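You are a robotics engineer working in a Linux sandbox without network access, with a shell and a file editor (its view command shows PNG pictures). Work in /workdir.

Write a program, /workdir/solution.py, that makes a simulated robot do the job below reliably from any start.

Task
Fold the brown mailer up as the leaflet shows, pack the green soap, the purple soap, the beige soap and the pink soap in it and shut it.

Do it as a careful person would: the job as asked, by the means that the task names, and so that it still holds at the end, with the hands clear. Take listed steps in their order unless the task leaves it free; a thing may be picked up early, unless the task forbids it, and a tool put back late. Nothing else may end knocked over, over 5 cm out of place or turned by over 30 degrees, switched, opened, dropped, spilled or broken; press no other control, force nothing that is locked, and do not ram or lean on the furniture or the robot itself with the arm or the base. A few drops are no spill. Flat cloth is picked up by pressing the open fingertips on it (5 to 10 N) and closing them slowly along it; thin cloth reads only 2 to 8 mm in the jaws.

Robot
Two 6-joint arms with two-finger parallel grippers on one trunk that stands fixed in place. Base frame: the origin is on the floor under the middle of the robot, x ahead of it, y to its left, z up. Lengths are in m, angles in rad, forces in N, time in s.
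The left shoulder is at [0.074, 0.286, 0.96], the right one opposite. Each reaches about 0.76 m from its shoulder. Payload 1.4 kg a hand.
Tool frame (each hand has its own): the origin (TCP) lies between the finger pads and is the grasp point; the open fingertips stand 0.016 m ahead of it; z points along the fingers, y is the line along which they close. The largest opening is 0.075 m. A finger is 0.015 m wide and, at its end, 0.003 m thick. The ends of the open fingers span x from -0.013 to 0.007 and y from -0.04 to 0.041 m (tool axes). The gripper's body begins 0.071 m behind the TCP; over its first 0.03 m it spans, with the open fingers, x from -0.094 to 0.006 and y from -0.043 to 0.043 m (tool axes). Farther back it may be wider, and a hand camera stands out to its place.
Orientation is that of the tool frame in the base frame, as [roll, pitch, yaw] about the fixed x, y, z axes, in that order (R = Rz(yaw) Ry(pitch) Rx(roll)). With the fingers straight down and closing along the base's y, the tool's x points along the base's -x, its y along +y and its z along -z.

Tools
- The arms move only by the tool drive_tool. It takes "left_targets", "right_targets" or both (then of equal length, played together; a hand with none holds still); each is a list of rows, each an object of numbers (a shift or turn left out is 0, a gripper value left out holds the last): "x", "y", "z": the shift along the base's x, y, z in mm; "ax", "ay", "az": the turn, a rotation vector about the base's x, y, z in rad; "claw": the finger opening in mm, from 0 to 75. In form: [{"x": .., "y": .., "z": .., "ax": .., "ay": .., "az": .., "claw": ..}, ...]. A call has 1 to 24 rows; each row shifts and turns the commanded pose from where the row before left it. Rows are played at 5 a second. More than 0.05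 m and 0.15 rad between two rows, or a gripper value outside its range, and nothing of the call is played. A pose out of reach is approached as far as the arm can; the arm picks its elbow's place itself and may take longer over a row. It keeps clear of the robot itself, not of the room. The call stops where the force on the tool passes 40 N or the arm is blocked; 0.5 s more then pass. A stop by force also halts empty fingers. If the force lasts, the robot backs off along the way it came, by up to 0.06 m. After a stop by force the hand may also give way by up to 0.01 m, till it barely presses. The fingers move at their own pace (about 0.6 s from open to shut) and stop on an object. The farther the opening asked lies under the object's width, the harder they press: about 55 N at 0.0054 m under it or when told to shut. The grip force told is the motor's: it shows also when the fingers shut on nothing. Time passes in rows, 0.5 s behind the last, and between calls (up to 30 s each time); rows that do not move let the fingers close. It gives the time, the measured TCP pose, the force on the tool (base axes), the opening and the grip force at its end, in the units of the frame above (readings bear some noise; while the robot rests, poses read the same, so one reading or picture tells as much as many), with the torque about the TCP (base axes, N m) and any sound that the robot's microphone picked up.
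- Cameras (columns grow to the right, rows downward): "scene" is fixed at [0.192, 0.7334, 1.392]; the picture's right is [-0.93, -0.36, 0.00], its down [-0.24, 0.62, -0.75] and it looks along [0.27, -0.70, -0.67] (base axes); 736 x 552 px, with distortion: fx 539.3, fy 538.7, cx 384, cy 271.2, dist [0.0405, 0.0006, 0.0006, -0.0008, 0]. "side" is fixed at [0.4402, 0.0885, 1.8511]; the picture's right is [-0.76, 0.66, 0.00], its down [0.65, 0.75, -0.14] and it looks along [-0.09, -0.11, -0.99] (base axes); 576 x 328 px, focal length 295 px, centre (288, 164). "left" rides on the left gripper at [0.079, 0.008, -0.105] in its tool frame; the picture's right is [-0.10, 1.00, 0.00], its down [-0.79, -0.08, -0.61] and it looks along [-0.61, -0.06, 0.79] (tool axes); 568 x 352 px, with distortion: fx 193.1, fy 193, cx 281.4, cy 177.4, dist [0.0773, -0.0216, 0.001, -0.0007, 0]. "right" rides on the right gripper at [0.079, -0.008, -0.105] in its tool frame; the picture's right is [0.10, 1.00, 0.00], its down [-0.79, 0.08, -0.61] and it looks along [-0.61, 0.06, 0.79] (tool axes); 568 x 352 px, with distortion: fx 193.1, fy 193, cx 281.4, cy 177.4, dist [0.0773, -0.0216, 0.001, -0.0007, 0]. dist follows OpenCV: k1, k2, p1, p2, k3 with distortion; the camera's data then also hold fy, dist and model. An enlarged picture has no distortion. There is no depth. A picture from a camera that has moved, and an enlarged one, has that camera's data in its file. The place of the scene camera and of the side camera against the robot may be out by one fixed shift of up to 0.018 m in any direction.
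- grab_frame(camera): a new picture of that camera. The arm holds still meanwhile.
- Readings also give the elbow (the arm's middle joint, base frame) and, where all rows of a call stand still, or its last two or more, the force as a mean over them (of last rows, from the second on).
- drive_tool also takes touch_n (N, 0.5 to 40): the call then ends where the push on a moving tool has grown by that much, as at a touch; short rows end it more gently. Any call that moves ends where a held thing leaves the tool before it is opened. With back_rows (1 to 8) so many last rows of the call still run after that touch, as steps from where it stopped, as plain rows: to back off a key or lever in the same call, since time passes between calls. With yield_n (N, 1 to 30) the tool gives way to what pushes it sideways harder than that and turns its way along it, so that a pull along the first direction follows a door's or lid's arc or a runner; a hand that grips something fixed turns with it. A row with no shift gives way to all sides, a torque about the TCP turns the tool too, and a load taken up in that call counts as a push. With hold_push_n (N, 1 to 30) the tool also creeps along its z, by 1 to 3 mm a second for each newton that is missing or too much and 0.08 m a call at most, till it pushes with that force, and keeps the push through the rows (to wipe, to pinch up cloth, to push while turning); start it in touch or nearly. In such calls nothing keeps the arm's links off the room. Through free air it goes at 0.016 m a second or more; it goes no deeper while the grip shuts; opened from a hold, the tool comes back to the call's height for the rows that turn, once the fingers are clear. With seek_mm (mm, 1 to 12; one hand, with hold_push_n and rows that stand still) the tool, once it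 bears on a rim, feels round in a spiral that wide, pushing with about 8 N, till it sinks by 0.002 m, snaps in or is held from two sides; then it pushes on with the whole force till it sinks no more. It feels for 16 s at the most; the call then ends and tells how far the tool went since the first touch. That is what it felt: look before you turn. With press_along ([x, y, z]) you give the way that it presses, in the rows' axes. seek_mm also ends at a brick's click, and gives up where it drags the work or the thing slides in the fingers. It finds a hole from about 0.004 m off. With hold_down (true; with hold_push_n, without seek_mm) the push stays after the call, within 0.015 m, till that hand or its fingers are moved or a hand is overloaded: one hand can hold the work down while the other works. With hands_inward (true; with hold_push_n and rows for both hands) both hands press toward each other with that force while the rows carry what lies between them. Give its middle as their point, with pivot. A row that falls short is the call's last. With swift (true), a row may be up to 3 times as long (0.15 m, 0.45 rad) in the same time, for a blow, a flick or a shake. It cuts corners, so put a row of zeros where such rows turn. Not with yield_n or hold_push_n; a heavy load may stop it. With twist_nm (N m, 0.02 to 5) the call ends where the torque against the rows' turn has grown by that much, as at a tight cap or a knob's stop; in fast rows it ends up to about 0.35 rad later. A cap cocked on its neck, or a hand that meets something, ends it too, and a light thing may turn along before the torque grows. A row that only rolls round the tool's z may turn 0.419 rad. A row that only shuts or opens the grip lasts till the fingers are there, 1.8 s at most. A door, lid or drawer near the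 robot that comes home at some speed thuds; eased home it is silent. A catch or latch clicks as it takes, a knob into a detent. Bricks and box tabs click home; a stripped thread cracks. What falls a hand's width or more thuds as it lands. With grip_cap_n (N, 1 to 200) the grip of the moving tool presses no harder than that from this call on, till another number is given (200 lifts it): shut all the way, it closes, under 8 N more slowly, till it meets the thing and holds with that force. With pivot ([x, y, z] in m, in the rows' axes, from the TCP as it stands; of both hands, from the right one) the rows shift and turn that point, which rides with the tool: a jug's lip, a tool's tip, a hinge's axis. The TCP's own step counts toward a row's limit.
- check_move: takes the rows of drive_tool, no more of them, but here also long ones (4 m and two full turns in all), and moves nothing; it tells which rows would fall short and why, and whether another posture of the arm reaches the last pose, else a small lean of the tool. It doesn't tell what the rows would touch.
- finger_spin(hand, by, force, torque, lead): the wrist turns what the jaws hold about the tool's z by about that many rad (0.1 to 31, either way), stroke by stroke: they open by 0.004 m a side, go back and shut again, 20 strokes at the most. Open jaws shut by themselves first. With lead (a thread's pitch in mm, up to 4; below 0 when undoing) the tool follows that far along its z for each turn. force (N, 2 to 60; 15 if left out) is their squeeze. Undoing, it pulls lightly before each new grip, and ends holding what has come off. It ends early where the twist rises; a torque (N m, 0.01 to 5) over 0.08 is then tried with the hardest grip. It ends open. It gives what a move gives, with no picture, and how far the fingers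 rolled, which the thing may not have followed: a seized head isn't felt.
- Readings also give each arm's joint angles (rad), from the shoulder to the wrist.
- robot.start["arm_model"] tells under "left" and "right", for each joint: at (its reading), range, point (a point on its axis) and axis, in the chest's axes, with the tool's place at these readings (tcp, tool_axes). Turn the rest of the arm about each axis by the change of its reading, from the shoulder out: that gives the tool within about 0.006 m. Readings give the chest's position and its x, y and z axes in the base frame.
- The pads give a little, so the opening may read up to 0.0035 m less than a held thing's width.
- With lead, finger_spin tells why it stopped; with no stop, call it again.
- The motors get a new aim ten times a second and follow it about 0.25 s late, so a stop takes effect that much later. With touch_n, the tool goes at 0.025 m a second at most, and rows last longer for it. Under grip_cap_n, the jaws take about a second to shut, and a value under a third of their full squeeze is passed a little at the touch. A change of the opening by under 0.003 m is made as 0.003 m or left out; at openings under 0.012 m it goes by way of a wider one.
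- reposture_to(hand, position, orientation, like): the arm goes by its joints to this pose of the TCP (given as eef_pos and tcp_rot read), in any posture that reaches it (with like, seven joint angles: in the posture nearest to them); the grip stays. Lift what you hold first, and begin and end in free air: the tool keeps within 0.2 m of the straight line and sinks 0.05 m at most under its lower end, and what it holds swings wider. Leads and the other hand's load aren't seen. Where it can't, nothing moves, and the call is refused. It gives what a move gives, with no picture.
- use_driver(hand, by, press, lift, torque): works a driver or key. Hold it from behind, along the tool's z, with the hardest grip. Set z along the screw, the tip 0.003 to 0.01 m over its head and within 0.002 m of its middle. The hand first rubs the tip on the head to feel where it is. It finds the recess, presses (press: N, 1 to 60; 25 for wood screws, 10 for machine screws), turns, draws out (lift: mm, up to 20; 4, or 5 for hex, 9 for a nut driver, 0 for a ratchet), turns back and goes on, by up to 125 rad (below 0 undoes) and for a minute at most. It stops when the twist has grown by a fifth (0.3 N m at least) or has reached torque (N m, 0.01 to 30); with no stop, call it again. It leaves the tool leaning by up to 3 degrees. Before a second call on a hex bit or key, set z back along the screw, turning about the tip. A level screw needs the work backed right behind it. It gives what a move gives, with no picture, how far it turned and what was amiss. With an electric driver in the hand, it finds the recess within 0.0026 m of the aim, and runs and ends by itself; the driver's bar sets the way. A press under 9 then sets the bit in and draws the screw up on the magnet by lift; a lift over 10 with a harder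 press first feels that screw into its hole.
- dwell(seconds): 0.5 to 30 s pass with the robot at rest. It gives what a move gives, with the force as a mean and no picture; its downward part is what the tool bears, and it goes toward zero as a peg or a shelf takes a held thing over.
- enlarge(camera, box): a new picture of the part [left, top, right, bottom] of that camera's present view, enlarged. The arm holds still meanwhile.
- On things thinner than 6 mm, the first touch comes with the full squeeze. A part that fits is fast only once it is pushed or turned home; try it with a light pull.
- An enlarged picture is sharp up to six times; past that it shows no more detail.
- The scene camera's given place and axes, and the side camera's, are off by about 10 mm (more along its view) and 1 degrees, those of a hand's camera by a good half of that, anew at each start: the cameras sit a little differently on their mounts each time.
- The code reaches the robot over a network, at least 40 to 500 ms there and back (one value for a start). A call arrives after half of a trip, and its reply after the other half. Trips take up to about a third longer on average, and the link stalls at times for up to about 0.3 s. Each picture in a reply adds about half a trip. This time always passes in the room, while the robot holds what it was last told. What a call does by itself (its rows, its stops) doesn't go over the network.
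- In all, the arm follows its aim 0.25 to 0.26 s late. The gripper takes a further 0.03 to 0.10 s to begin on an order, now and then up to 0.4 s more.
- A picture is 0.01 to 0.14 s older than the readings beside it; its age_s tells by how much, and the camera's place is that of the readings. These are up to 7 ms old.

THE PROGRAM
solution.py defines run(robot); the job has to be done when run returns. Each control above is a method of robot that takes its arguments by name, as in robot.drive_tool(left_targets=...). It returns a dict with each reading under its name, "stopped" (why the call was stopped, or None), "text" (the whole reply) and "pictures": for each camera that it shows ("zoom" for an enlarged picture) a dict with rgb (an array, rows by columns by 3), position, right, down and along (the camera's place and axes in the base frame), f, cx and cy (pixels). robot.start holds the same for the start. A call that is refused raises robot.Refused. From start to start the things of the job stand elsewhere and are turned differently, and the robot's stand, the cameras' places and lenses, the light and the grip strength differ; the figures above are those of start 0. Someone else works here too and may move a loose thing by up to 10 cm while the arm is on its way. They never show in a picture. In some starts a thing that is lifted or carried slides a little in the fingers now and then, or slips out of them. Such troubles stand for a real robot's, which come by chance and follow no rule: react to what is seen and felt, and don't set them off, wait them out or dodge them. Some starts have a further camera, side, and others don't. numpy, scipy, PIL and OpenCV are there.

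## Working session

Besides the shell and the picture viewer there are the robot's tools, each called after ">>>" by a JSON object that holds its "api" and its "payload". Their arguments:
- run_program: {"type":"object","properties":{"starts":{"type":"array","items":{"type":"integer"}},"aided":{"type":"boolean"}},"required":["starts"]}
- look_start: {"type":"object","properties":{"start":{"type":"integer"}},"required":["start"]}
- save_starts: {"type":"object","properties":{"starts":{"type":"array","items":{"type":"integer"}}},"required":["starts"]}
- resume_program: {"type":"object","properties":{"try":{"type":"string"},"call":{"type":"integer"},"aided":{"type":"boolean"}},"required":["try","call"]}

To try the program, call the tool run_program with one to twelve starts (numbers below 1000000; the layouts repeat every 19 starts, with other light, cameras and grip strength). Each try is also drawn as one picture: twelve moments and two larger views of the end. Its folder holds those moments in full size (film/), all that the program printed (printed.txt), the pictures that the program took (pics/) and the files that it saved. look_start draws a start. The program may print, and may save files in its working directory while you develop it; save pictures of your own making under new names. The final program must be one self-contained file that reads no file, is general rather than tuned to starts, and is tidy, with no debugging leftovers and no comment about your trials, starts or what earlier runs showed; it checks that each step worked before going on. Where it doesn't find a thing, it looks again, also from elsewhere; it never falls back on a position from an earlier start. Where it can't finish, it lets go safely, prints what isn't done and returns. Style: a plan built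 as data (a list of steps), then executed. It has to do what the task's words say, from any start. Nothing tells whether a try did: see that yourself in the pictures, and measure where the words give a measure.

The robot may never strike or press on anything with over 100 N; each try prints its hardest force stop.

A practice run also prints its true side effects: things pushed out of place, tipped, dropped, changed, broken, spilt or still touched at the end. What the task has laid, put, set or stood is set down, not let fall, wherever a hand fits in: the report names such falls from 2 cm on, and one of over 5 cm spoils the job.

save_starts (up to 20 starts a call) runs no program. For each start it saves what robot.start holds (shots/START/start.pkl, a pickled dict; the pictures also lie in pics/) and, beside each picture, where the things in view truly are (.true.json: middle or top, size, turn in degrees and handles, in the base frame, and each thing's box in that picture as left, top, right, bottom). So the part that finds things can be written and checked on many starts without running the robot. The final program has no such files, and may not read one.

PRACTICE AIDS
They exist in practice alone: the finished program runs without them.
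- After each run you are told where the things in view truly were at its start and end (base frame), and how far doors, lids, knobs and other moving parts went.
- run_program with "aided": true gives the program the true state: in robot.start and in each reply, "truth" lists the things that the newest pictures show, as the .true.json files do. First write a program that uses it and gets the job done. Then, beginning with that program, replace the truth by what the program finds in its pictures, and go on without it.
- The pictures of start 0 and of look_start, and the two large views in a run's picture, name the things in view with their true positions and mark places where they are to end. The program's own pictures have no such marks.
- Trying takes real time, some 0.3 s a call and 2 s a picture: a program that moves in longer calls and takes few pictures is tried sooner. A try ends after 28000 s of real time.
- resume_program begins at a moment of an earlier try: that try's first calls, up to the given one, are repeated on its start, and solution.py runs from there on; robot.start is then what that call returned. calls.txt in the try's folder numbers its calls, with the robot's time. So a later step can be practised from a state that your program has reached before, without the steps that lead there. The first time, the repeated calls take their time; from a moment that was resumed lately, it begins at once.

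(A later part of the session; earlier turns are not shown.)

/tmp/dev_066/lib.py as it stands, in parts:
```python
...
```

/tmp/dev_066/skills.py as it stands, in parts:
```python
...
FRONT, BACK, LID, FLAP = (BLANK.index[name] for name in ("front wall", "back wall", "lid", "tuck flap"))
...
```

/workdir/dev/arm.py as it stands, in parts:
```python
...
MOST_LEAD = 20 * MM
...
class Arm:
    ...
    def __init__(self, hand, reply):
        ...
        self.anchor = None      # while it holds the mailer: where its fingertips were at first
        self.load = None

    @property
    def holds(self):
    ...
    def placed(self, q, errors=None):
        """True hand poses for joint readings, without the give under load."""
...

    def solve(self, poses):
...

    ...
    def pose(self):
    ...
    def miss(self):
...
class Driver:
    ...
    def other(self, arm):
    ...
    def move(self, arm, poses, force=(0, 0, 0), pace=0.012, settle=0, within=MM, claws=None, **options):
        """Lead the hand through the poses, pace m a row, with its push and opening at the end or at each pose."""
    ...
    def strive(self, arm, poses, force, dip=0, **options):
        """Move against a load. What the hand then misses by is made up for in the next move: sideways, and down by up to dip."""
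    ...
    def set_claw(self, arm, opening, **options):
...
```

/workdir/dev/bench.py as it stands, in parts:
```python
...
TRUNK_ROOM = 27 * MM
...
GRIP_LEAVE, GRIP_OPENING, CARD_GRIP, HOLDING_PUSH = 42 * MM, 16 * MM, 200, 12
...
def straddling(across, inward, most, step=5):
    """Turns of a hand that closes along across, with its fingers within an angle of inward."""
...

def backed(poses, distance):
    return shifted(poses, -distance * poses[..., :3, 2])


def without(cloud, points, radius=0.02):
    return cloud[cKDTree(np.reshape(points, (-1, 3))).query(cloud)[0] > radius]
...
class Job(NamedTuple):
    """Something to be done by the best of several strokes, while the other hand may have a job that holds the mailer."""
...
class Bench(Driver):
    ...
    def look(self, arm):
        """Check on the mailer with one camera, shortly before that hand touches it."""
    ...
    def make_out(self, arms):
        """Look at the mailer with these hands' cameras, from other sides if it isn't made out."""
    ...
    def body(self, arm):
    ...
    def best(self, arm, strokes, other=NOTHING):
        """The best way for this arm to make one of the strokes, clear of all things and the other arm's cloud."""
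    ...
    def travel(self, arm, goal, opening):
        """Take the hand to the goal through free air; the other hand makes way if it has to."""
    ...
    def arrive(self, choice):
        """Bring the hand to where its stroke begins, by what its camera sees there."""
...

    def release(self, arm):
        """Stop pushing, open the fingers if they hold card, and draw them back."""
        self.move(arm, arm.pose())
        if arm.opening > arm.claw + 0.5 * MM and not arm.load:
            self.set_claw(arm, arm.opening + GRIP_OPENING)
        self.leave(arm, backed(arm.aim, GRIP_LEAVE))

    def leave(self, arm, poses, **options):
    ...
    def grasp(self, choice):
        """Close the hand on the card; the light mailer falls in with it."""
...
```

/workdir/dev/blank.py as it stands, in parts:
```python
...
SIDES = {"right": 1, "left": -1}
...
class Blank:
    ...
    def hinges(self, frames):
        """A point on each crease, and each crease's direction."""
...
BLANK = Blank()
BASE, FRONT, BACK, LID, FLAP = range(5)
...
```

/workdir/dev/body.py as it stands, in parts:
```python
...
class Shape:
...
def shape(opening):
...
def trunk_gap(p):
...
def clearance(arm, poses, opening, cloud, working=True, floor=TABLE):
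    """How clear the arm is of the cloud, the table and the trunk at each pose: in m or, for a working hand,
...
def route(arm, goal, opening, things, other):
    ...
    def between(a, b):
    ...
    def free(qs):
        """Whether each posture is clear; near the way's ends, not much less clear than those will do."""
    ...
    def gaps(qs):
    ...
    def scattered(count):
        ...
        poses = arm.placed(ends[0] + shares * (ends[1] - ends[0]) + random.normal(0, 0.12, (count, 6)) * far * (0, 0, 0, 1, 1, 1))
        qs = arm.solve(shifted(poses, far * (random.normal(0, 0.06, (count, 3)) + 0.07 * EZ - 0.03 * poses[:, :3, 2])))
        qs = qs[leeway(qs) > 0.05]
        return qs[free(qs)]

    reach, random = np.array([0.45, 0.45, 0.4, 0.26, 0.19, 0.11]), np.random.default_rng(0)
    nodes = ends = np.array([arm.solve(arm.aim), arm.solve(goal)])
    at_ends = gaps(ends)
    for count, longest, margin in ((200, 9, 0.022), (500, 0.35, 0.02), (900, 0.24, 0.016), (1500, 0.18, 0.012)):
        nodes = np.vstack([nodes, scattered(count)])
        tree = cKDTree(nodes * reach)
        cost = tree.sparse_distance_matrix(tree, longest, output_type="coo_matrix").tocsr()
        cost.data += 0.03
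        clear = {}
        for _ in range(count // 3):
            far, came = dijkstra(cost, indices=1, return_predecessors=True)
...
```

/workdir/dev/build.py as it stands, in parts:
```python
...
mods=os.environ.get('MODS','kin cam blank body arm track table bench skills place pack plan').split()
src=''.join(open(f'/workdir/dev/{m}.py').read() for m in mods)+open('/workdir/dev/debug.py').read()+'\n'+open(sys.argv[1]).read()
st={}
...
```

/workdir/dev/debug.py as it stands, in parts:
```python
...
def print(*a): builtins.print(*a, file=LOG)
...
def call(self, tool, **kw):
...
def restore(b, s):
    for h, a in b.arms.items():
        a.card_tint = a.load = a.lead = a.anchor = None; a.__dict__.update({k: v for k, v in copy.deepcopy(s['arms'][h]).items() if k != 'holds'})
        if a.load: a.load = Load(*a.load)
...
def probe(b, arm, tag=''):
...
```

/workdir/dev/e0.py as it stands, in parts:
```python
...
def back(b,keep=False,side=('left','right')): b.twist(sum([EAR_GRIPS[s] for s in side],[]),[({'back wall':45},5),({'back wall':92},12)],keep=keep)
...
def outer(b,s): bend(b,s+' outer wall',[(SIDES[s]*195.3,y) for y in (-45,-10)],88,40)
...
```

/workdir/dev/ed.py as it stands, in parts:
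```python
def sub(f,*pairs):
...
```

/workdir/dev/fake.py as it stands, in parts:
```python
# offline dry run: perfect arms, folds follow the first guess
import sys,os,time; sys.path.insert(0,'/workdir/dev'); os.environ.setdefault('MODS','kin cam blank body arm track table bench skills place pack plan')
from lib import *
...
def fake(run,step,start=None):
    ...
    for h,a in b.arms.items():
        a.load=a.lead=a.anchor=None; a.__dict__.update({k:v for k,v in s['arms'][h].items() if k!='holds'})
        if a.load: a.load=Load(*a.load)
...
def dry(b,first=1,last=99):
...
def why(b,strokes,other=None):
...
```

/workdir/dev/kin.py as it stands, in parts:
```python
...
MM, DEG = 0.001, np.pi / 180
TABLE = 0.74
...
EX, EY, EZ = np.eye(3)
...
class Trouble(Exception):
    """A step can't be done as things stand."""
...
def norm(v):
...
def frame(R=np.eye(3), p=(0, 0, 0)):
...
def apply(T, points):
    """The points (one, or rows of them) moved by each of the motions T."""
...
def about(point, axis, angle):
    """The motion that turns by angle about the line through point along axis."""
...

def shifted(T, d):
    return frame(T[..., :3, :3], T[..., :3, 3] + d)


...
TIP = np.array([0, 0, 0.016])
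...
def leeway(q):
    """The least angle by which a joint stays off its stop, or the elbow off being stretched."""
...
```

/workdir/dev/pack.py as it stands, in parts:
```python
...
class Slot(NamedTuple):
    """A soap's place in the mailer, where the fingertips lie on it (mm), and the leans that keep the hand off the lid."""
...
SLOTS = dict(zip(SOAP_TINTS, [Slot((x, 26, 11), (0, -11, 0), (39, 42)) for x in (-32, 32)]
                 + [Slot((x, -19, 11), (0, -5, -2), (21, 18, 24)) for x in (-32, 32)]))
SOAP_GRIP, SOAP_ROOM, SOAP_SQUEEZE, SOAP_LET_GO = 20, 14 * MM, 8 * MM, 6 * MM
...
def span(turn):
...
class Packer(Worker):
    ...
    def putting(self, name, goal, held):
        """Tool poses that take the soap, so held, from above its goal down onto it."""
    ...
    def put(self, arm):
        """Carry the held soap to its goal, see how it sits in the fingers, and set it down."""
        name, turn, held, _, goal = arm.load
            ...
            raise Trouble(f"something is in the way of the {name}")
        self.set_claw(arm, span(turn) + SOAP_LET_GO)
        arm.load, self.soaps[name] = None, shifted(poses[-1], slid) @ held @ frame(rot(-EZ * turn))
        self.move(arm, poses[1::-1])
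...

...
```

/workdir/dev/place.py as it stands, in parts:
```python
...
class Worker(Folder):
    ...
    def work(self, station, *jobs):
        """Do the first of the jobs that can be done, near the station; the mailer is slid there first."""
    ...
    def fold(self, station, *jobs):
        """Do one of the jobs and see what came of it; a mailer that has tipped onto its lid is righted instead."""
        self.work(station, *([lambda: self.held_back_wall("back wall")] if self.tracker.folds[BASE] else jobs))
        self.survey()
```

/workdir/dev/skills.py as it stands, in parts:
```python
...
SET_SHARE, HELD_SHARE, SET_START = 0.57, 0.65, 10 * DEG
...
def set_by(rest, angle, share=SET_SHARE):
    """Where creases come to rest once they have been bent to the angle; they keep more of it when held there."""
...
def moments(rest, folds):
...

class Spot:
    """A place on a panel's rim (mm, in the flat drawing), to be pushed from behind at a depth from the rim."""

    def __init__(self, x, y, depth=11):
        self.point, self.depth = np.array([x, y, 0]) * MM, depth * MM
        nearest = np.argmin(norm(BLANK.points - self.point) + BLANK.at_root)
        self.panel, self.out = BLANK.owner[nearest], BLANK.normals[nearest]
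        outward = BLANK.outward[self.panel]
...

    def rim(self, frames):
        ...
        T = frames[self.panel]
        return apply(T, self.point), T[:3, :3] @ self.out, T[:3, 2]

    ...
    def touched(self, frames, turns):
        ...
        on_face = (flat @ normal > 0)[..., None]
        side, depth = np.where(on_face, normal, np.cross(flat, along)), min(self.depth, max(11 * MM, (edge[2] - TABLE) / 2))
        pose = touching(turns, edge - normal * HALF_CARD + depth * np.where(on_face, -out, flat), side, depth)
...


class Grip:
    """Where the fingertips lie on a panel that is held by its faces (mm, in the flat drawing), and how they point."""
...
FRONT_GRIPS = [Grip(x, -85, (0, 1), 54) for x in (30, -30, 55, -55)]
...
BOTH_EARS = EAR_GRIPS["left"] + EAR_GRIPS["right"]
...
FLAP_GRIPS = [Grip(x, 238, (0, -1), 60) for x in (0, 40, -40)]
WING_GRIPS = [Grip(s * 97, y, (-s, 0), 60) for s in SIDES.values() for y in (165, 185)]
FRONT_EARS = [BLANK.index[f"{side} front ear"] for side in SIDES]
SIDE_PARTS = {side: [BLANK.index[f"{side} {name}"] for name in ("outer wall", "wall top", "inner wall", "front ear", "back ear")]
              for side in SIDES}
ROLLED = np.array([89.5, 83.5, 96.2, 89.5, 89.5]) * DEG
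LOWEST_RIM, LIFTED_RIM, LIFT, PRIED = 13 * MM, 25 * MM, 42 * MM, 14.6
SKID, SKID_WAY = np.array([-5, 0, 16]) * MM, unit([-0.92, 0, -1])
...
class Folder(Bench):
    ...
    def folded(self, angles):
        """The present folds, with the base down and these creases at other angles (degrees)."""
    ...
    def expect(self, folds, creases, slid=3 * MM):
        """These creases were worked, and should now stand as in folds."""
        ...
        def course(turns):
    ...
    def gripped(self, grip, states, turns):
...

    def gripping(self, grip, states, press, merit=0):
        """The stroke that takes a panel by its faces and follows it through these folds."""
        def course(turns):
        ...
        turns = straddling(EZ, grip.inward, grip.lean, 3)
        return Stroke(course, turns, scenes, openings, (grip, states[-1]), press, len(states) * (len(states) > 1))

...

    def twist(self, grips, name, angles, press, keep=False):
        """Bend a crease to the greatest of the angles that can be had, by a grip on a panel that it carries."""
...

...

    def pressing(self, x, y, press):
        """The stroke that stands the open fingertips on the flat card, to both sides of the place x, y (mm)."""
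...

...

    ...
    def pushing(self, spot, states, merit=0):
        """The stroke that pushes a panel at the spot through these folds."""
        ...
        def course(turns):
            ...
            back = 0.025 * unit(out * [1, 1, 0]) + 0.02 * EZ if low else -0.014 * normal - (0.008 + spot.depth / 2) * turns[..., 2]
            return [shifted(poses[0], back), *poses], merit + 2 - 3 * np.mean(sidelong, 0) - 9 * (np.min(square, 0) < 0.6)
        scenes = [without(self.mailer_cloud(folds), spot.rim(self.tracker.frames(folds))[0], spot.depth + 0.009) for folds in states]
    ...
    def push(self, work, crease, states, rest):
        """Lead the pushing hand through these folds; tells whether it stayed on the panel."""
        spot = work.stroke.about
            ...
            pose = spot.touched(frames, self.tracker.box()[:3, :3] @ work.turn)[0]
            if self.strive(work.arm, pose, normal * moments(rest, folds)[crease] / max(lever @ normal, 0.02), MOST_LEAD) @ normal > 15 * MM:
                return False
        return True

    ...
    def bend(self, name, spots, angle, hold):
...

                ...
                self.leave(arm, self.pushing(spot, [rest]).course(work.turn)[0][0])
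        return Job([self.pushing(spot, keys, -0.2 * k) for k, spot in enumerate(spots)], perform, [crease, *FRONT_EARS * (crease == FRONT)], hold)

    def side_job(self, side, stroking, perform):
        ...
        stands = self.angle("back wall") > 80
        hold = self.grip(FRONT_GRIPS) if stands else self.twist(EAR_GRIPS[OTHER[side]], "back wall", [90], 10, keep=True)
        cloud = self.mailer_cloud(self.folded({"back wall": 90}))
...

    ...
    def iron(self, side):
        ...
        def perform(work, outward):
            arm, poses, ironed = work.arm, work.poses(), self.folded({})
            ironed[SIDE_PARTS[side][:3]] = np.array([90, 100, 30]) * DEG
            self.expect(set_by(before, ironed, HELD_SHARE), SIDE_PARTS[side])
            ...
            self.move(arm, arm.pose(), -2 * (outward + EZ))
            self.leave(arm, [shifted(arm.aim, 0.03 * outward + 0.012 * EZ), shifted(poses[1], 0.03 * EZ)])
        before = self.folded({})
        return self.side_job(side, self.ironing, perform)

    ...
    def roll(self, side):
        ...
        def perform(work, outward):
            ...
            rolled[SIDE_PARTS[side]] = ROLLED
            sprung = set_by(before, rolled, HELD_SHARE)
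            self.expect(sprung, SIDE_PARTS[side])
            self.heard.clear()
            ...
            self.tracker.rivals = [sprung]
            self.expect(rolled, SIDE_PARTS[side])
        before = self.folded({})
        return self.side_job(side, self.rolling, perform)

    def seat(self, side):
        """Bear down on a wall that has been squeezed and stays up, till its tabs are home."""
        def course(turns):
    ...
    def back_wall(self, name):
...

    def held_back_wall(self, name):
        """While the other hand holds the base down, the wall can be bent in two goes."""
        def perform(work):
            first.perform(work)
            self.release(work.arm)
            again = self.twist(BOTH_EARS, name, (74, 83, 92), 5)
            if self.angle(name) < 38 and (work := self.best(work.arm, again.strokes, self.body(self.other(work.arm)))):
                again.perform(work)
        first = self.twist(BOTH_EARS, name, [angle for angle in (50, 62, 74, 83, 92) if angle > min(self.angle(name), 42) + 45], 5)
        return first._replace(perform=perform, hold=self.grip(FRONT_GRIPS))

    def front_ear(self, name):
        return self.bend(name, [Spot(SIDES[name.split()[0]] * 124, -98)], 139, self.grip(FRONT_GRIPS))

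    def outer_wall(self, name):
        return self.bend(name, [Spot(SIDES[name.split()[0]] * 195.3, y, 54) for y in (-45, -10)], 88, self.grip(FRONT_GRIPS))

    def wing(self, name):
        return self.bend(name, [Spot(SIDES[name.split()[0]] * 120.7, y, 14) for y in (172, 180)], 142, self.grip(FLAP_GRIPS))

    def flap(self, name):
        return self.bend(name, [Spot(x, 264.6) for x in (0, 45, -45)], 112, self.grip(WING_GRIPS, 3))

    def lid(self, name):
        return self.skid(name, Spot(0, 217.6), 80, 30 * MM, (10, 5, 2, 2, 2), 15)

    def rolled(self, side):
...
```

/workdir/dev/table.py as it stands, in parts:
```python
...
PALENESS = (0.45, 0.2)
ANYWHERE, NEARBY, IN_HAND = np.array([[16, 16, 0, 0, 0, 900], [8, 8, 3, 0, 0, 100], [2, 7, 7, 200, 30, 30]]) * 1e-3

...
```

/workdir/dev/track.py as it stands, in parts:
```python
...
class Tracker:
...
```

```bash
cd /workdir; cat dev/ed.py; cp -r dev /tmp/dev_081; cat > /tmp/p.py <<'E'
import sys; sys.path.insert(0,'/workdir/dev')
from ed import *
# routes: ways out of the two ends first
sub('body.py','''        qs = arm.solve(shifted(poses, far * (random.normal(0, 0.06, (count, 3)) + 0.07 * EZ - 0.03 * poses[:, :3, 2])))
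        qs = qs[leeway(qs) > 0.05]
        return qs[free(qs)]
''','''        return shifted(poses, far * (random.normal(0, 0.06, (count, 3)) + 0.07 * EZ - 0.03 * poses[:, :3, 2]))
''','''    at_ends = gaps(ends)
    for count, longest, margin in ((200, 9, 0.022), (500, 0.35, 0.02), (900, 0.24, 0.016), (1500, 0.18, 0.012)):
        nodes = np.vstack([nodes, scattered(count)])
''','''    at_ends = gaps(ends)
    exits = np.vstack([shifted(backed(arm.placed(ends), back), up * EZ) for back in (0, 0.04, 0.09) for up in (0, 0.05, 0.12) if back or up])
    for count, longest, margin in ((0, 9, 0.022), (200, 9, 0.022), (500, 0.35, 0.02), (900, 0.24, 0.016), (0, 9, 0.012), (1500, 0.18, 0.012)):
        qs = arm.solve(scattered(count) if count else exits)
        qs = qs[leeway(qs) > 0.05]
        nodes = np.vstack([nodes if count else ends, qs[free(qs)]])
''','for _ in range(count // 3):','for _ in range(max(60, count // 3)):')
sub('bench.py','''def backed(poses, distance):
    return shifted(poses, -distance * poses[..., :3, 2])


''','','''        """Stop pushing, open the fingers if they hold card, and draw them back."""
''','''        """Stop pushing, open the fingers if they hold card, and draw them back."""
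        if arm.bent:
            self.ease(arm)
''','''    def release(self, arm):''','''    def ease(self, arm):
        """Let the crease that the hand keeps bent spring back slowly; a sudden start would tip the mailer over."""
        (crease, rest), arm.bent = arm.bent, None
        hinge, way = (each[crease] for each in BLANK.hinges(self.tracker.frames()))
        poses = [about(hinge, way, angle) @ arm.pose() for angle in np.linspace(0, rest - self.tracker.folds[crease], 6)[1:]]
        self.tracker.folds[crease] = rest
        self.tracker.doubt(3 * MM, [crease])
        self.move(arm, poses, np.outer(np.linspace(0.9, 0.2, 5), arm.force), pace=0.008)

    def release(self, arm):''')
sub('kin.py','def shifted(T, d):','''def backed(poses, distance):
    return shifted(poses, -distance * poses[..., :3, 2])


def shifted(T, d):''')
sub('arm.py','''        self.load = None

''','''        self.bent = None        # while it keeps a crease bent: that crease, and the angle at which it would rest
        self.load = None

''')
sub('debug.py','a.card_tint = a.load =','a.bent = a.card_tint = a.load =')
sub('fake.py','a.load=a.lead=a.anchor=None','a.bent=a.load=a.lead=a.anchor=None')
between('skills.py','class Spot:','        nearest =','''class Spot:
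    """A place on a panel's rim (mm, in the flat drawing), to be pushed from behind or, with way -1, from in front.
    The fingers reach past it by a share of its height, up to a depth, and bear on it at least so squarely."""

    def __init__(self, x, y, depth=11, share=0.5, square=0.6, way=1):
        self.point, self.depth, self.share, self.square, self.way = np.array([x, y, 0]) * MM, depth * MM, share, square, way
''')
sub('skills.py','T[:3, :3] @ self.out, T[:3, 2]','T[:3, :3] @ self.out, self.way * T[:3, 2]',
'(edge[2] - TABLE) / 2))','self.share * (edge[2] - TABLE)))',
'(np.min(square, 0) < 0.6)','(np.min(square, 0) < spot.square)',
'13 * MM, 25 * MM, 42 * MM','13 * MM, 25 * MM, 50 * MM',
'''WING_GRIPS = [Grip(s * 97, y, (-s, 0), 60) for s in SIDES.values() for y in (165, 185)]
''','''FLAP_ENDS = [Grip(s * 50, 240, (-s, -0.5), 60) for s in SIDES.values()]
''',
'''            if self.strive(work.arm, pose, normal * moments(rest, folds)[crease] / max(lever @ normal, 0.02), MOST_LEAD) @ normal > 15 * MM:
''','''            miss = self.strive(work.arm, pose, normal * moments(rest, folds)[crease] / max(lever @ normal, 0.02), MOST_LEAD)
            if miss @ normal > 15 * MM or norm(miss) > 40 * MM:
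''','tells whether it stayed on the panel.','tells whether it neither slipped off the panel nor stuck.',
'''        return Job([self.pushing(spot, keys, -0.2 * k) for k, spot in enumerate(spots)], perform, [crease, *FRONT_EARS * (crease == FRONT)], hold)
''','''        carried = np.nonzero(BLANK.carries[crease])[0]
        return Job([self.pushing(spot, keys, -0.2 * k) for k, spot in enumerate(spots)], perform, carried, hold)
''','''FRONT_EARS = [BLANK.index[f"{side} front ear"] for side in SIDES]
''','',
'''    def gripping(self, grip, states, press, merit=0):''','''    def gripping(self, grip, states, press, merit=0, alone=True):''',
'press, len(states) * (len(states) > 1))','press, len(states) * (alone and len(states) > 1))')
between('skills.py','    def twist(','    def pressing(','''    def twist(self, grips, name, angles, press, hold=None, setting=8):
        """Bend a crease to the greatest of the angles that can be had, by a grip on a panel that it carries, and keep it there."""
        def perform(work):
            self.grasp(work)
            arm, (grip, bent), before = work.arm, work.stroke.about, self.tracker.folds.copy()
            bent = self.folded({name: bent[crease] / DEG})
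            poses = self.gripped(grip, np.linspace(before, bent, 11), work.turn)
            self.expect(bent, grip.creases, 5 * MM)
            self.tracker.pin([BASE], 0)
            for k, share in enumerate((0.5, 0.8, 1, 1, 1, 1)):
                self.strive(arm, poses[min(2 * k + 1, 10):2 * k + 3], -share * press * EZ)
            arm.bent = crease, set_by(before, bent)[crease]
            self.probe(arm, 'twisted')
            self.call("dwell", seconds=setting)
        crease = BLANK.index[name]
        strokes = [self.gripping(grip, np.linspace(self.tracker.folds, self.folded({name: angle}), 3), press, (angle - max(angles)) / 12, not hold)
                   for angle in angles for grip in grips]
        return Job(strokes, perform, np.concatenate([grip.creases for grip in grips]), hold)

''')
sub('skills.py','"back wall", [90], 10, keep=True)','"back wall", [90], 10, setting=1)',
'''            arm, poses, ironed = work.arm, work.poses(), self.folded({})
''','''            arm, poses, before, ironed = work.arm, work.poses(), self.folded({}), self.folded({})
''','''shifted(poses[1], 0.03 * EZ)])
        before = self.folded({})
''','''shifted(poses[1], 0.03 * EZ)])
''','''            sprung = set_by(before, rolled, HELD_SHARE)
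''','''            sprung = set_by(self.folded({}), rolled, HELD_SHARE)
''','''            self.expect(rolled, SIDE_PARTS[side])
        before = self.folded({})
''','''            self.expect(rolled, SIDE_PARTS[side])
            if self.other(arm).bent:
                self.make_out([arm])
                if self.angle(f"{side} outer wall") > 80:
                    self.other(arm).bent = None
''')
between('skills.py','    def held_back_wall(','    def front_ear(','''    def held_back_wall(self, name):
        """While the other hand holds the base down, the wall can be bent in two goes."""
        def going(angles):
            return self.twist(BOTH_EARS, name, angles, 5, self.grip(FRONT_GRIPS))

        def perform(work):
            first.perform(work)
            self.release(work.arm)
            again = going((74, 83, 92))
            if self.angle(name) < 38 and (work := self.best(work.arm, again.strokes, self.body(self.other(work.arm)))):
                again.perform(work)
        first = going([angle for angle in (62, 74, 83, 92) if angle > min(self.angle(name), 42) + 45])
        return first._replace(perform=perform)

    def righting(self):
        """A mailer that has tipped onto its lid is drawn back by its front wall, once the back wall lets it stay."""
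        def perform(work):
            self.arrive(work)
            self.move(work.arm, work.poses()[1:], pace=0.005)
            self.leave(work.arm, backed(work.arm.aim, GRIP_LEAVE))
            self.expect(keys[-1], [BASE], 8 * MM)
        keys = np.linspace(self.tracker.folds, self.folded({}), 3)
        if self.angle("back wall") > 28:
            return Job([self.pushing(Spot(x, -108.3, 16, way=-1), keys) for x in (30, -30, 60, -60)], perform, [BASE])

''')
between('skills.py','    def outer_wall(','    def wing(','''    def outer_wall(self, name):
        """The wall is raised by the far rim of its inner wall, or by its top if that has given way instead."""
        side = name.split()[0]
        x, depth = (195.3, 66) if self.angle(f"{side} wall top") + self.angle(f"{side} inner wall") < 45 else (139.5, 20)
        return self.bend(name, [Spot(SIDES[side] * x, y, depth, 0.7, 0.78) for y in (-42, -25)], 88, self.grip(FRONT_GRIPS))

''')
sub('skills.py','''        return self.bend(name, [Spot(x, 264.6) for x in (0, 45, -45)], 112, self.grip(WING_GRIPS, 3))
''','''        return self.twist(FLAP_ENDS, name, (100, 112, 124), 1, self.grip(FRONT_GRIPS))
''')
sub('place.py','''*([lambda: self.held_back_wall("back wall")] if self.tracker.folds[BASE] else jobs))''','''*((self.righting, lambda: self.back_wall("back wall")) if self.tracker.folds[BASE] else jobs))''')
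# soaps
sub('pack.py','''[Slot((x, -19, 11), (0, -5, -2), (21, 18, 24))''','''[Slot((x, -22, 11), (0, -1, -2), (18, 21, 15))''')
between('pack.py','''        """Carry the held soap to its goal''','''        self.set_claw(arm, span(turn) + SOAP_LET_GO)''','''        """Carry the held soap to its goal and set it down; if it comes to lie on something, draw it off that."""
        name, turn, held, _, goal = arm.load
        self.travel(arm, self.putting(name, goal, held)[0], arm.claw)
        if goal is None:
            self.look(arm)
        poses = np.array(self.putting(name, goal, held))
        self.move(arm, poses[0], settle=1, within=2 * MM)
        self.move(arm, poses[1], pace=0.01, settle=2, within=2 * MM)
        if arm.opening < span(turn) - 5 * MM:
            arm.load = None
            self.move(arm, poses[0])
            raise Trouble(f"the {name} has slipped out")
        self.move(arm, poses[2], pace=0.005)
        if arm.miss()[2] > 9 * MM:
            self.move(arm, shifted(poses[1:3], -7 * MM * self.tracker.box()[:3, 1]), pace=0.005)
        self.move(arm, poses[3], -3 * EZ, pace=0.005)
        self.probe(arm, f'put miss{arm.miss() / MM}')
        if arm.miss()[2] > 13 * MM:
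            self.move(arm, poses[1::-1])
            raise Trouble(f"something is in the way of the {name}")
''')
sub('pack.py','shifted(poses[-1], slid) @ held','poses[-1] @ held')
sub('table.py','ANYWHERE, NEARBY, IN_HAND = np.array([[16, 16, 0, 0, 0, 900], [8, 8, 3, 0, 0, 100], [2, 7, 7, 200, 30, 30]])','ANYWHERE, NEARBY = np.array([[16, 16, 0, 0, 0, 900], [8, 8, 3, 0, 0, 100]])')
E
python3 /tmp/p.py; cat dev/dryall.sh dev/dry.py; cat > /tmp/a.py <<'E'
import sys; sys.path.insert(0,'/workdir/dev')
from fake import *
for st,sn,k in ((2,8,5),(5,16,11),(13,16,11),(1,14,8),(10,11,8),(0,29,20),(16,25,20)):
    b=fake('081',sn,st); print(st,end=': '); dry(b,k,k+1)
E
time python3 /tmp/a.py
```

```text
def sub(f,*pairs):
    f='/workdir/dev/'+f; s=open(f).read()
    for a,b in zip(pairs[::2],pairs[1::2]):
        assert a in s,(f,a)
        s=s.replace(a,b)
    open(f,'w').write(s)
def between(f,a,b,new):
    f='/workdir/dev/'+f; s=open(f).read(); i=s.index(a); j=s.index(b,i+1) if b else len(s)
    open(f,'w').write(s[:i]+new+s[j:])
#!/bin/bash
cd /workdir; export OMP_NUM_THREADS=1 OPENBLAS_NUM_THREADS=1; rm -f /tmp/dry_*.txt
echo "$@" | tr ' ' '\n' | xargs -P2 -I{} sh -c 'timeout 900 python3 dev/dry.py {} > /tmp/dry_{}.txt 2>&1'
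for s in "$@"; do cat /tmp/dry_$s.txt; done
exec(open('/workdir/dev/fake.py').read())
for s in map(int,sys.argv[1:]):
    print(f'L{s}: ',end=''); dry(layout(s))
2: 5C(37,4,-55)T ok
5: 11Rs ok
13: 11Rs ok
1: 8 ok
10: 8b ok
0: 20 !{'again', "the hands can't get at it"} FAILED folding the tuck flap [ 41.7   5.6 -83.3]
16: 20 !{'again', "the hands can't get at it"} FAILED folding the tuck flap [ 41.2   4.9 -87.7]
real	0m23.662s
user	0m22.735s
sys	0m0.881s
```

```bash
cd /workdir; grep -n "^LIMITS" -A2 dev/kin.py; cat > /tmp/a.py <<'E'
import sys; sys.path.insert(0,'/workdir/dev')
from fake import *
b=fake('081',29,0); print(b.tracker.folds/DEG)
for place in ((41,5,-90),(42,8,-45),(42,8,-135),(42,8,0),(42,8,-180),(48,15,-20)):
    b.tracker.place[:]=np.array(place)*[.01,.01,DEG]; print(place)
    job=b.flap('tuck flap'); why(b,job.strokes[:2])
E
time python3 /tmp/a.py
```

```text
113:LIMITS = np.array([[-2.58, 2.58], [-1.536, 2.059], [0.035, 3.054], [-1.536, 1.536], [-1.536, 1.536], [-2.059, 2.059]])
114-TIP = np.array([0, 0, 0.016])
115-
[ 0.  89.5 90.  -0.5 -2.6 89.5 89.5 89.5 83.5 96.2 91.  89.5 89.5 89.5 83.5 96.2 88.1]
(41, 5, -90)
[0. 0.] n82 | l reach0 +trunk0 clear13 best5.0 both0 | r reach2 +trunk2 clear13 best5.0 both0 [5.  4.8 3.9 0. ]
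[0. 0.] n82 | l reach0 +trunk0 clear13 best5.0 both0 | r reach0 +trunk0 clear11 best5.0 both0
(42, 8, -45)
[0. 0.] n82 | l reach0 +trunk0 clear13 best5.0 both0 | r reach0 +trunk0 clear13 best5.0 both0
[0. 0.] n82 | l reach0 +trunk0 clear13 best5.0 both0 | r reach0 +trunk0 clear13 best5.0 both0
(42, 8, -135)
[0. 0.] n82 | l reach0 +trunk0 clear13 best5.0 both0 | r reach0 +trunk0 clear8 best1.4 both0
[0. 0.] n82 | l reach0 +trunk0 clear13 best5.0 both0 | r reach0 +trunk0 clear0 best0.8 both0
(42, 8, 0)
[0. 0.] n82 | l reach0 +trunk0 clear0 best-1.6 both0 | r reach0 +trunk0 clear5 best2.9 both0
[0. 0.] n82 | l reach0 +trunk0 clear11 best3.3 both0 | r reach6 +trunk0 clear13 best5.0 both0
(42, 8, -180)
[0. 0.] n82 | l reach0 +trunk0 clear13 best5.0 both0 | r reach5 +trunk0 clear4 best1.1 both0
[0. 0.] n82 | l reach0 +trunk0 clear13 best3.3 both0 | r reach0 +trunk0 clear0 best0.0 both0
(48, 15, -20)
[0. 0.] n82 | l reach0 +trunk0 clear12 best3.6 both0 | r reach0 +trunk0 clear13 best5.0 both0
[0. 0.] n82 | l reach0 +trunk0 clear13 best4.1 both0 | r reach0 +trunk0 clear13 best5.0 both0
real	0m2.596s
user	0m2.649s
sys	0m0.114s
```

```bash
cd /workdir; cat > /tmp/a.py <<'E'
import sys; sys.path.insert(0,'/workdir/dev')
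from fake import *
b=fake('081',29,0)
angs=np.arange(0,131,10)
def span_(place,lid):
    b.tracker.place[:]=np.array(place)*[.01,.01,DEG]; best=(0,'')
    g=Grip(0,240,(0,-1),100); turns=straddling(EZ,g.inward,100,10)
    for arm in b.arms.values():
        ok=np.ones(len(turns),bool); 
        for a in angs:
            side=-np.sign(turns[:,0,2])*(np.abs(turns[:,0,2])>0.5)
            local=frame(turns,g.tips+np.outer(side,EX)*0.05-turns@TIP)
            P=b.tracker.frames(b.folded({'tuck flap':a,'lid':lid*a/110}))[FLAP]@local
            ok&=(leeway(arm.solve(P))>0.07)&(trunk_gap(apply(P,shape(0.004).hull)).min(1)>TRUNK_ROOM)
            if ok.any() and a>best[0]: i=np.nonzero(ok)[0][0]; best=(a,arm.hand[0]+'%+d'%round(np.degrees(np.arctan2(turns[i,0,2],-turns[i,1,2]))))
    return '%3d%-5s'%best
for lid in (0,-30):
  for x,y in ((38,5),(42,5),(46,5),(50,5),(38,15),(42,15),(46,15),(42,25)):
    print(lid,x,y,' '.join(span_((x,y,yaw),lid) for yaw in range(-150,16,15)))
E
time python3 /tmp/a.py
```

```text
0 38 5  80l-70   90r-30   90r-30   90l+70   90r-30  110r-80   90l+10   90l+30   80l+30   80l+50   90r+30   90r+30 
0 42 5  90l-70   90r-50   90r-40   90l+60  110r-90  110r-80   90l+10   90l+20   90l+40   90r+40   80l+60   90r+30 
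0 46 5 100l-80   90r-60  100r-30  110r-90  110r-90   80l+20   90l+20   90l+20   90l+30  110r+70  110r+90  100l+90 
0 50 5 110l-80   90r-80  100r-90  110r-90  110r-90   80l+40   90l+30   90l+20   90l+30  120r+80  110r+90  110l+90 
0 38 15  80l-70   80l-60   90r-70   90r-90  110r-90  110r-90   90l+0    80l+0    80l+10   80l+30   80r+50   90r+40 
0 42 15 100r-90  100r-90  100r-90  110r-90  110r-90  120r-80   90l+0    90l+10   80l+10   80l+30   90r+70  100r+70 
0 46 15 110r-90  110r-100 110r-100 110r-90  120r-80  110r-90   80l+10   90l+10   90l+20   90l+40  120r+80  110r+80 
0 42 25 110r-100 110r-100 110r-100 110r-100 110r-90  110r-90   80l+0    80l+0    90l+10   80l+10   80l+30  100r+80 
-30 38 5 120r-50  130r-30  130r-30  130l+70  130l+80  130r-80  120l+10  120l+20  120l+30  130r+30  120r+30  120r+30 
-30 42 5 130l-70  130r-30  130r-30  130l+60  130l+70  130r-80  120l+10  120l+10  120l+30  130r+40  120r+40  130r+30 
-30 46 5 130l-80  130r-40  130r-30  130r-90  130l+60  120l+20  120l+20  120l+20  120l+20  130r+40  130r+40  130r+80 
-30 50 5 130l-80  130r-60  130r-90  130r-100 130l+40  130l+90  120l+30  130l+20  130l+30  130r+50  130r+40  130r+40 
-30 38 15 120r-50  130r-60  130r-50  130r-90  130r-90  130r-90  120l+0   120l+10  120l+20  110l+20  100l+30  100r+40 
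-30 42 15 130l-80  130l-70  130r-90  130r-100 130r-100 130r-90  120l+0   120l+0   120l+20  120l+30  120r+70  120r+50 
-30 46 15 130l-80  130l-70  130r-100 130r-100 130l+60  130l+70  120l+10  120l+10  120l+10  120l+30  130r+70  130r+50 
-30 42 25 130r-100 130l-80  130r-100 130r-100 130r-100 130r-90  120l+70  120l+0   120l+0   120l+20  120l+30  110l+30 
real	0m3.458s
user	0m3.387s
sys	0m0.167s
```

```bash
cd /workdir; sed -n 1,45p dev/blank.py | cut -c1-200; cat > /tmp/a.py <<'E'
import sys; sys.path.insert(0,'/workdir/dev')
from fake import *
b=fake('081',29,0)
for place in ((42,5,-85),(44,10,-85),(46,15,-80),(46,5,-10)):
  b.tracker.place[:]=np.array(place)*[.01,.01,DEG]; print(place)
  for x,y in ((50,240),(52,245)):
    s=1 if place[2]<-50 else -1
    g=Grip(s*x,y,(-s,0),45)
    st=b.gripping(g,np.linspace(b.tracker.folds,b.folded({'tuck flap':116,'lid':-12}),3),0); why(b,[st])
    P=np.array(st.course(st.turns)[0]); arm=b.arms['right']; lw=leeway(arm.solve(P)).min(0); 
    for i in np.argsort(-lw)[:3]: print('   ',st.turns[i][:,2],st.turns[i][:,0],'%.2f'%lw[i],np.array([clearance(arm,at[i:i+1],op,sc)[0] for at,op,sc in zip(P,st.openings,st.scenes)]),arm.solve(P[[1,3],i]).ravel())
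E
time python3 /tmp/a.py
```

```text
# ---------------------------------------------------------------- the mailer

HALF_CARD = 1 * MM
SIDES = {"right": 1, "left": -1}
ENDS = {"back": 1, "front": -1}
SLOT = [(79.1, 17.8), (83.3, 17.8), (83.3, 41.5), (79.1, 41.5)]


def mirrored(half):
    """A panel's outline from its half at x > 0."""
    return half + [(-x, y) for x, y in half[::-1]]


def cut_panels():
    """The flat blank in mm, x to its right, y to its lid: name -> (parent, crease point, outward way, outline).
    The base has a crease against the table, about which it rises when the lid outweighs it."""
    arc = np.linspace(0, np.pi / 2, 6)
    notch = [(11 * np.cos(a), -108.3 + 11 * np.sin(a)) for a in arc[:-1]]
    corner = [(49.8 + 23 * np.cos(a), 241.6 + 23 * np.sin(a)) for a in arc]
    panels = {
        "base": (None, (0, 56.2), (0, -1), mirrored([(87.1, -56.2), (87.1, 56.2)])),
        "front wall": ("base", (0, -56.2), (0, -1), mirrored([(84, -56.2), (84, -108.3)] + notch)),
        "back wall": ("base", (0, 56.2), (0, 1), mirrored([(84, 56.2), (84, 108.3)])),
        "lid": ("back wall", (0, 108.3), (0, 1), mirrored([(76.8, 108.3), (76.8, 217.6)])),
        "tuck flap": ("lid", (0, 217.6), (0, 1), mirrored([(72.8, 217.6)] + corner)),
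    }
    ear = [(84, 58.8), (132, 58.8), (136, 62.8), (136, 90.8), (112, 104.8), (84, 106.3)]
    wing = [(76.8, 110.8), (84, 112.3), (91, 115.7), (98, 122.1), (105.8, 131.5), (113.7, 144.4), (120.7, 157.3),
            (120.7, 196.8), (76.8, 212.1)]
    inner = [(145.5, 53.6), (195.3, 50.5), (195.3, 40.5), (197.7, 38.5), (197.7, 21), (195.3, 19)]
    for side, s in SIDES.items():
        def add(name, parent, half, both=False, end=1):
            points = half + [(x, -y) for x, y in half[::-1]] if both else half
            panels[f"{side} {name}"] = (parent, (s * half[0][0], 0), (s, 0), [(s * x, end * y) for x, y in points])
        for end, e in ENDS.items():
            add(f"{end} ear", f"{end} wall", ear, end=e)
        add("outer wall", "base", [(87.1, 57), (139.5, 57)], True)
        add("wall top", f"{side} outer wall", [(139.5, 54), (145.5, 53.6)], True)
        add("inner wall", f"{side} wall top", inner, True)
        add("wing", "lid", wing)
    return panels

(42, 5, -85)
[0. 0.] n62 | l reach0 +trunk0 clear0 best0.0 both0 | r reach5 +trunk5 clear0 best0.0 both0 [5.  5.  3.7 0. ]
    [-0.9 -0.4  0. ] [-0.4  0.9  0. ] 0.09 [5.  3.8 2.4 0. ] [ 0.3  0.9  1.4  0.7  1.1  2.   0.3  1.   1.9 -1.4  0.9  1.5]
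    [-1.  -0.1  0. ] [ 0.1 -1.   0. ] 0.09 [5.  5.  4.5 0. ] [ 0.3  0.7  1.7 -0.2  1.3 -0.4  0.3  1.   2.  -1.4  1.2 -1.7]
    [-1.  -0.1  0. ] [ 0.1 -1.   0. ] 0.08 [5. 5. 4. 0.] [ 0.3  0.8  1.7 -0.6  1.4 -0.2  0.3  1.   2.  -1.4  1.3 -1.7]
[0. 0.] n62 | l reach0 +trunk0 clear0 best0.0 both0 | r reach2 +trunk2 clear0 best0.0 both0 [5. 5. 5. 0.]
    [-0.9 -0.4  0. ] [-0.4  0.9  0. ] 0.10 [5.  4.8 3.6 0. ] [ 0.3  0.9  1.4  0.7  1.1  2.   0.3  1.   1.9 -1.4  1.   1.5]
    [-1.  -0.1  0. ] [ 0.1 -1.   0. ] 0.08 [5. 5. 5. 0.] [ 0.3  0.8  1.7 -0.6  1.4 -0.2  0.3  1.   2.  -1.4  1.3 -1.7]
    [-1.  0.  0.] [ 0. -1.  0.] 0.07 [5.  5.  4.8 0. ] [ 0.3  0.8  1.8 -0.9  1.4  0.1  0.3  1.   2.  -1.3  1.4 -1.8]
(44, 10, -85)
[0. 0.] n62 | l reach0 +trunk0 clear0 best0.0 both0 | r reach8 +trunk8 clear0 best0.0 both0 [5.  4.9 3.3 0. ]
    [-1.  -0.1  0. ] [ 0.1 -1.   0. ] 0.19 [5.  5.  4.5 0. ] [ 0.4  0.9  1.5 -0.3  1.3 -0.3  0.4  1.1  1.8 -1.3  1.1 -1.8]
    [-1.  -0.2  0. ] [ 0.2 -1.   0. ] 0.19 [5.  5.  4.7 0. ] [ 0.4  0.8  1.4 -0.1  1.2 -0.4  0.4  1.1  1.9 -1.3  1.1 -1.7]
    [-1.   0.1  0. ] [-0.1 -1.   0. ] 0.17 [5.  4.9 3.3 0. ] [ 0.3  1.   1.5 -1.1  1.3  0.2  0.4  1.1  1.7 -1.1  1.3 -1.8]
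[0. 0.] n62 | l reach0 +trunk0 clear0 best0.0 both0 | r reach7 +trunk7 clear0 best0.0 both0 [5.  5.  4.4 0. ]
    [-1.  -0.1  0. ] [ 0.1 -1.   0. ] 0.19 [5. 5. 5. 0.] [ 0.4  0.8  1.5 -0.3  1.3 -0.3  0.4  1.1  1.9 -1.3  1.1 -1.8]
    [-1.  -0.2  0. ] [ 0.2 -1.   0. ] 0.17 [5. 5. 5. 0.] [ 0.4  0.8  1.4 -0.1  1.3 -0.5  0.4  1.1  1.9 -1.4  1.1 -1.7]
    [-1.   0.1  0. ] [-0.1 -1.   0. ] 0.17 [5.  5.  4.4 0. ] [ 0.3  1.   1.5 -1.1  1.3  0.3  0.4  1.1  1.7 -1.1  1.3 -1.8]
(46, 15, -80)
[0. 0.] n62 | l reach0 +trunk0 clear0 best0.0 both0 | r reach7 +trunk7 clear0 best0.0 both0 [5.  4.7 3.  0. ]
    [-1.  -0.2  0. ] [ 0.2 -1.   0. ] 0.21 [5.  5.  4.7 0. ] [ 0.4  1.1  0.9  0.2  1.3 -0.5  0.5  1.2  1.5 -1.1  1.1 -1.7]
    [-1.  -0.1  0. ] [ 0.1 -1.   0. ] 0.18 [5.  5.  4.5 0. ] [ 0.4  1.1  1.  -0.1  1.3 -0.3  0.5  1.2  1.5 -1.1  1.2 -1.7]
    [-1.   0.1  0. ] [-0.1 -1.   0. ] 0.17 [5.  4.9 3.3 0. ] [ 0.4  1.2  1.1 -0.9  1.3  0.3  0.4  1.2  1.4 -0.9  1.3 -1.8]
[0. 0.] n62 | l reach0 +trunk0 clear0 best0.0 both0 | r reach7 +trunk7 clear0 best0.0 both0 [5. 5. 4. 0.]
    [-1.  -0.2  0. ] [ 0.2 -1.   0. ] 0.21 [5. 5. 5. 0.] [ 0.4  1.1  0.9  0.2  1.3 -0.5  0.5  1.2  1.6 -1.2  1.1 -1.7]
    [-1.  -0.1  0. ] [ 0.1 -1.   0. ] 0.18 [5. 5. 5. 0.] [ 0.4  1.1  1.  -0.1  1.3 -0.3  0.5  1.2  1.5 -1.1  1.2 -1.7]
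    [-1.   0.1  0. ] [-0.1 -1.   0. ] 0.16 [5.  5.  4.4 0. ] [ 0.4  1.2  1.1 -0.9  1.3  0.3  0.4  1.2  1.4 -0.9  1.3 -1.8]
(46, 5, -10)
[0. 0.] n62 | l reach0 +trunk0 clear0 best0.0 both0 | r reach8 +trunk8 clear0 best0.0 both0 [5. 5. 5. 0.]
    [ 1.  -0.2  0. ] [-0.2 -1.   0. ] 0.19 [5.  5.  4.7 0. ] [ 1.1  0.8  1.5  0.1 -1.3  0.5  1.1  1.   1.9 -1.3 -1.1  1.8]
    [ 1.  -0.2  0. ] [-0.2 -1.   0. ] 0.16 [5.  5.  4.8 0. ] [ 1.1  0.8  1.4  0.3 -1.2  0.7  1.1  1.   2.  -1.4 -1.1  1.7]
    [ 1.  -0.1  0. ] [-0.1 -1.   0. ] 0.15 [5.  5.  4.1 0. ] [ 1.1  0.8  1.5 -0.2 -1.3  0.4  1.1  1.   1.9 -1.3 -1.2  1.8]
[0. 0.] n62 | l reach0 +trunk0 clear0 best0.0 both0 | r reach7 +trunk7 clear0 best0.0 both0 [5. 5. 5. 0.]
    [ 1.  -0.2  0. ] [-0.2 -1.   0. ] 0.19 [5. 5. 5. 0.] [ 1.1  0.8  1.5  0.1 -1.3  0.5  1.1  1.   2.  -1.3 -1.1  1.8]
    [ 1.  -0.1  0. ] [-0.1 -1.   0. ] 0.15 [5. 5. 5. 0.] [ 1.2  0.8  1.5 -0.1 -1.3  0.4  1.1  1.   1.9 -1.3 -1.2  1.8]
    [ 1.  -0.2  0. ] [-0.2 -1.   0. ] 0.14 [5. 5. 5. 0.] [ 1.1  0.8  1.4  0.3 -1.3  0.7  1.1  1.   2.  -1.4 -1.1  1.7]
real	0m2.560s
user	0m1.983s
sys	0m0.184s
```

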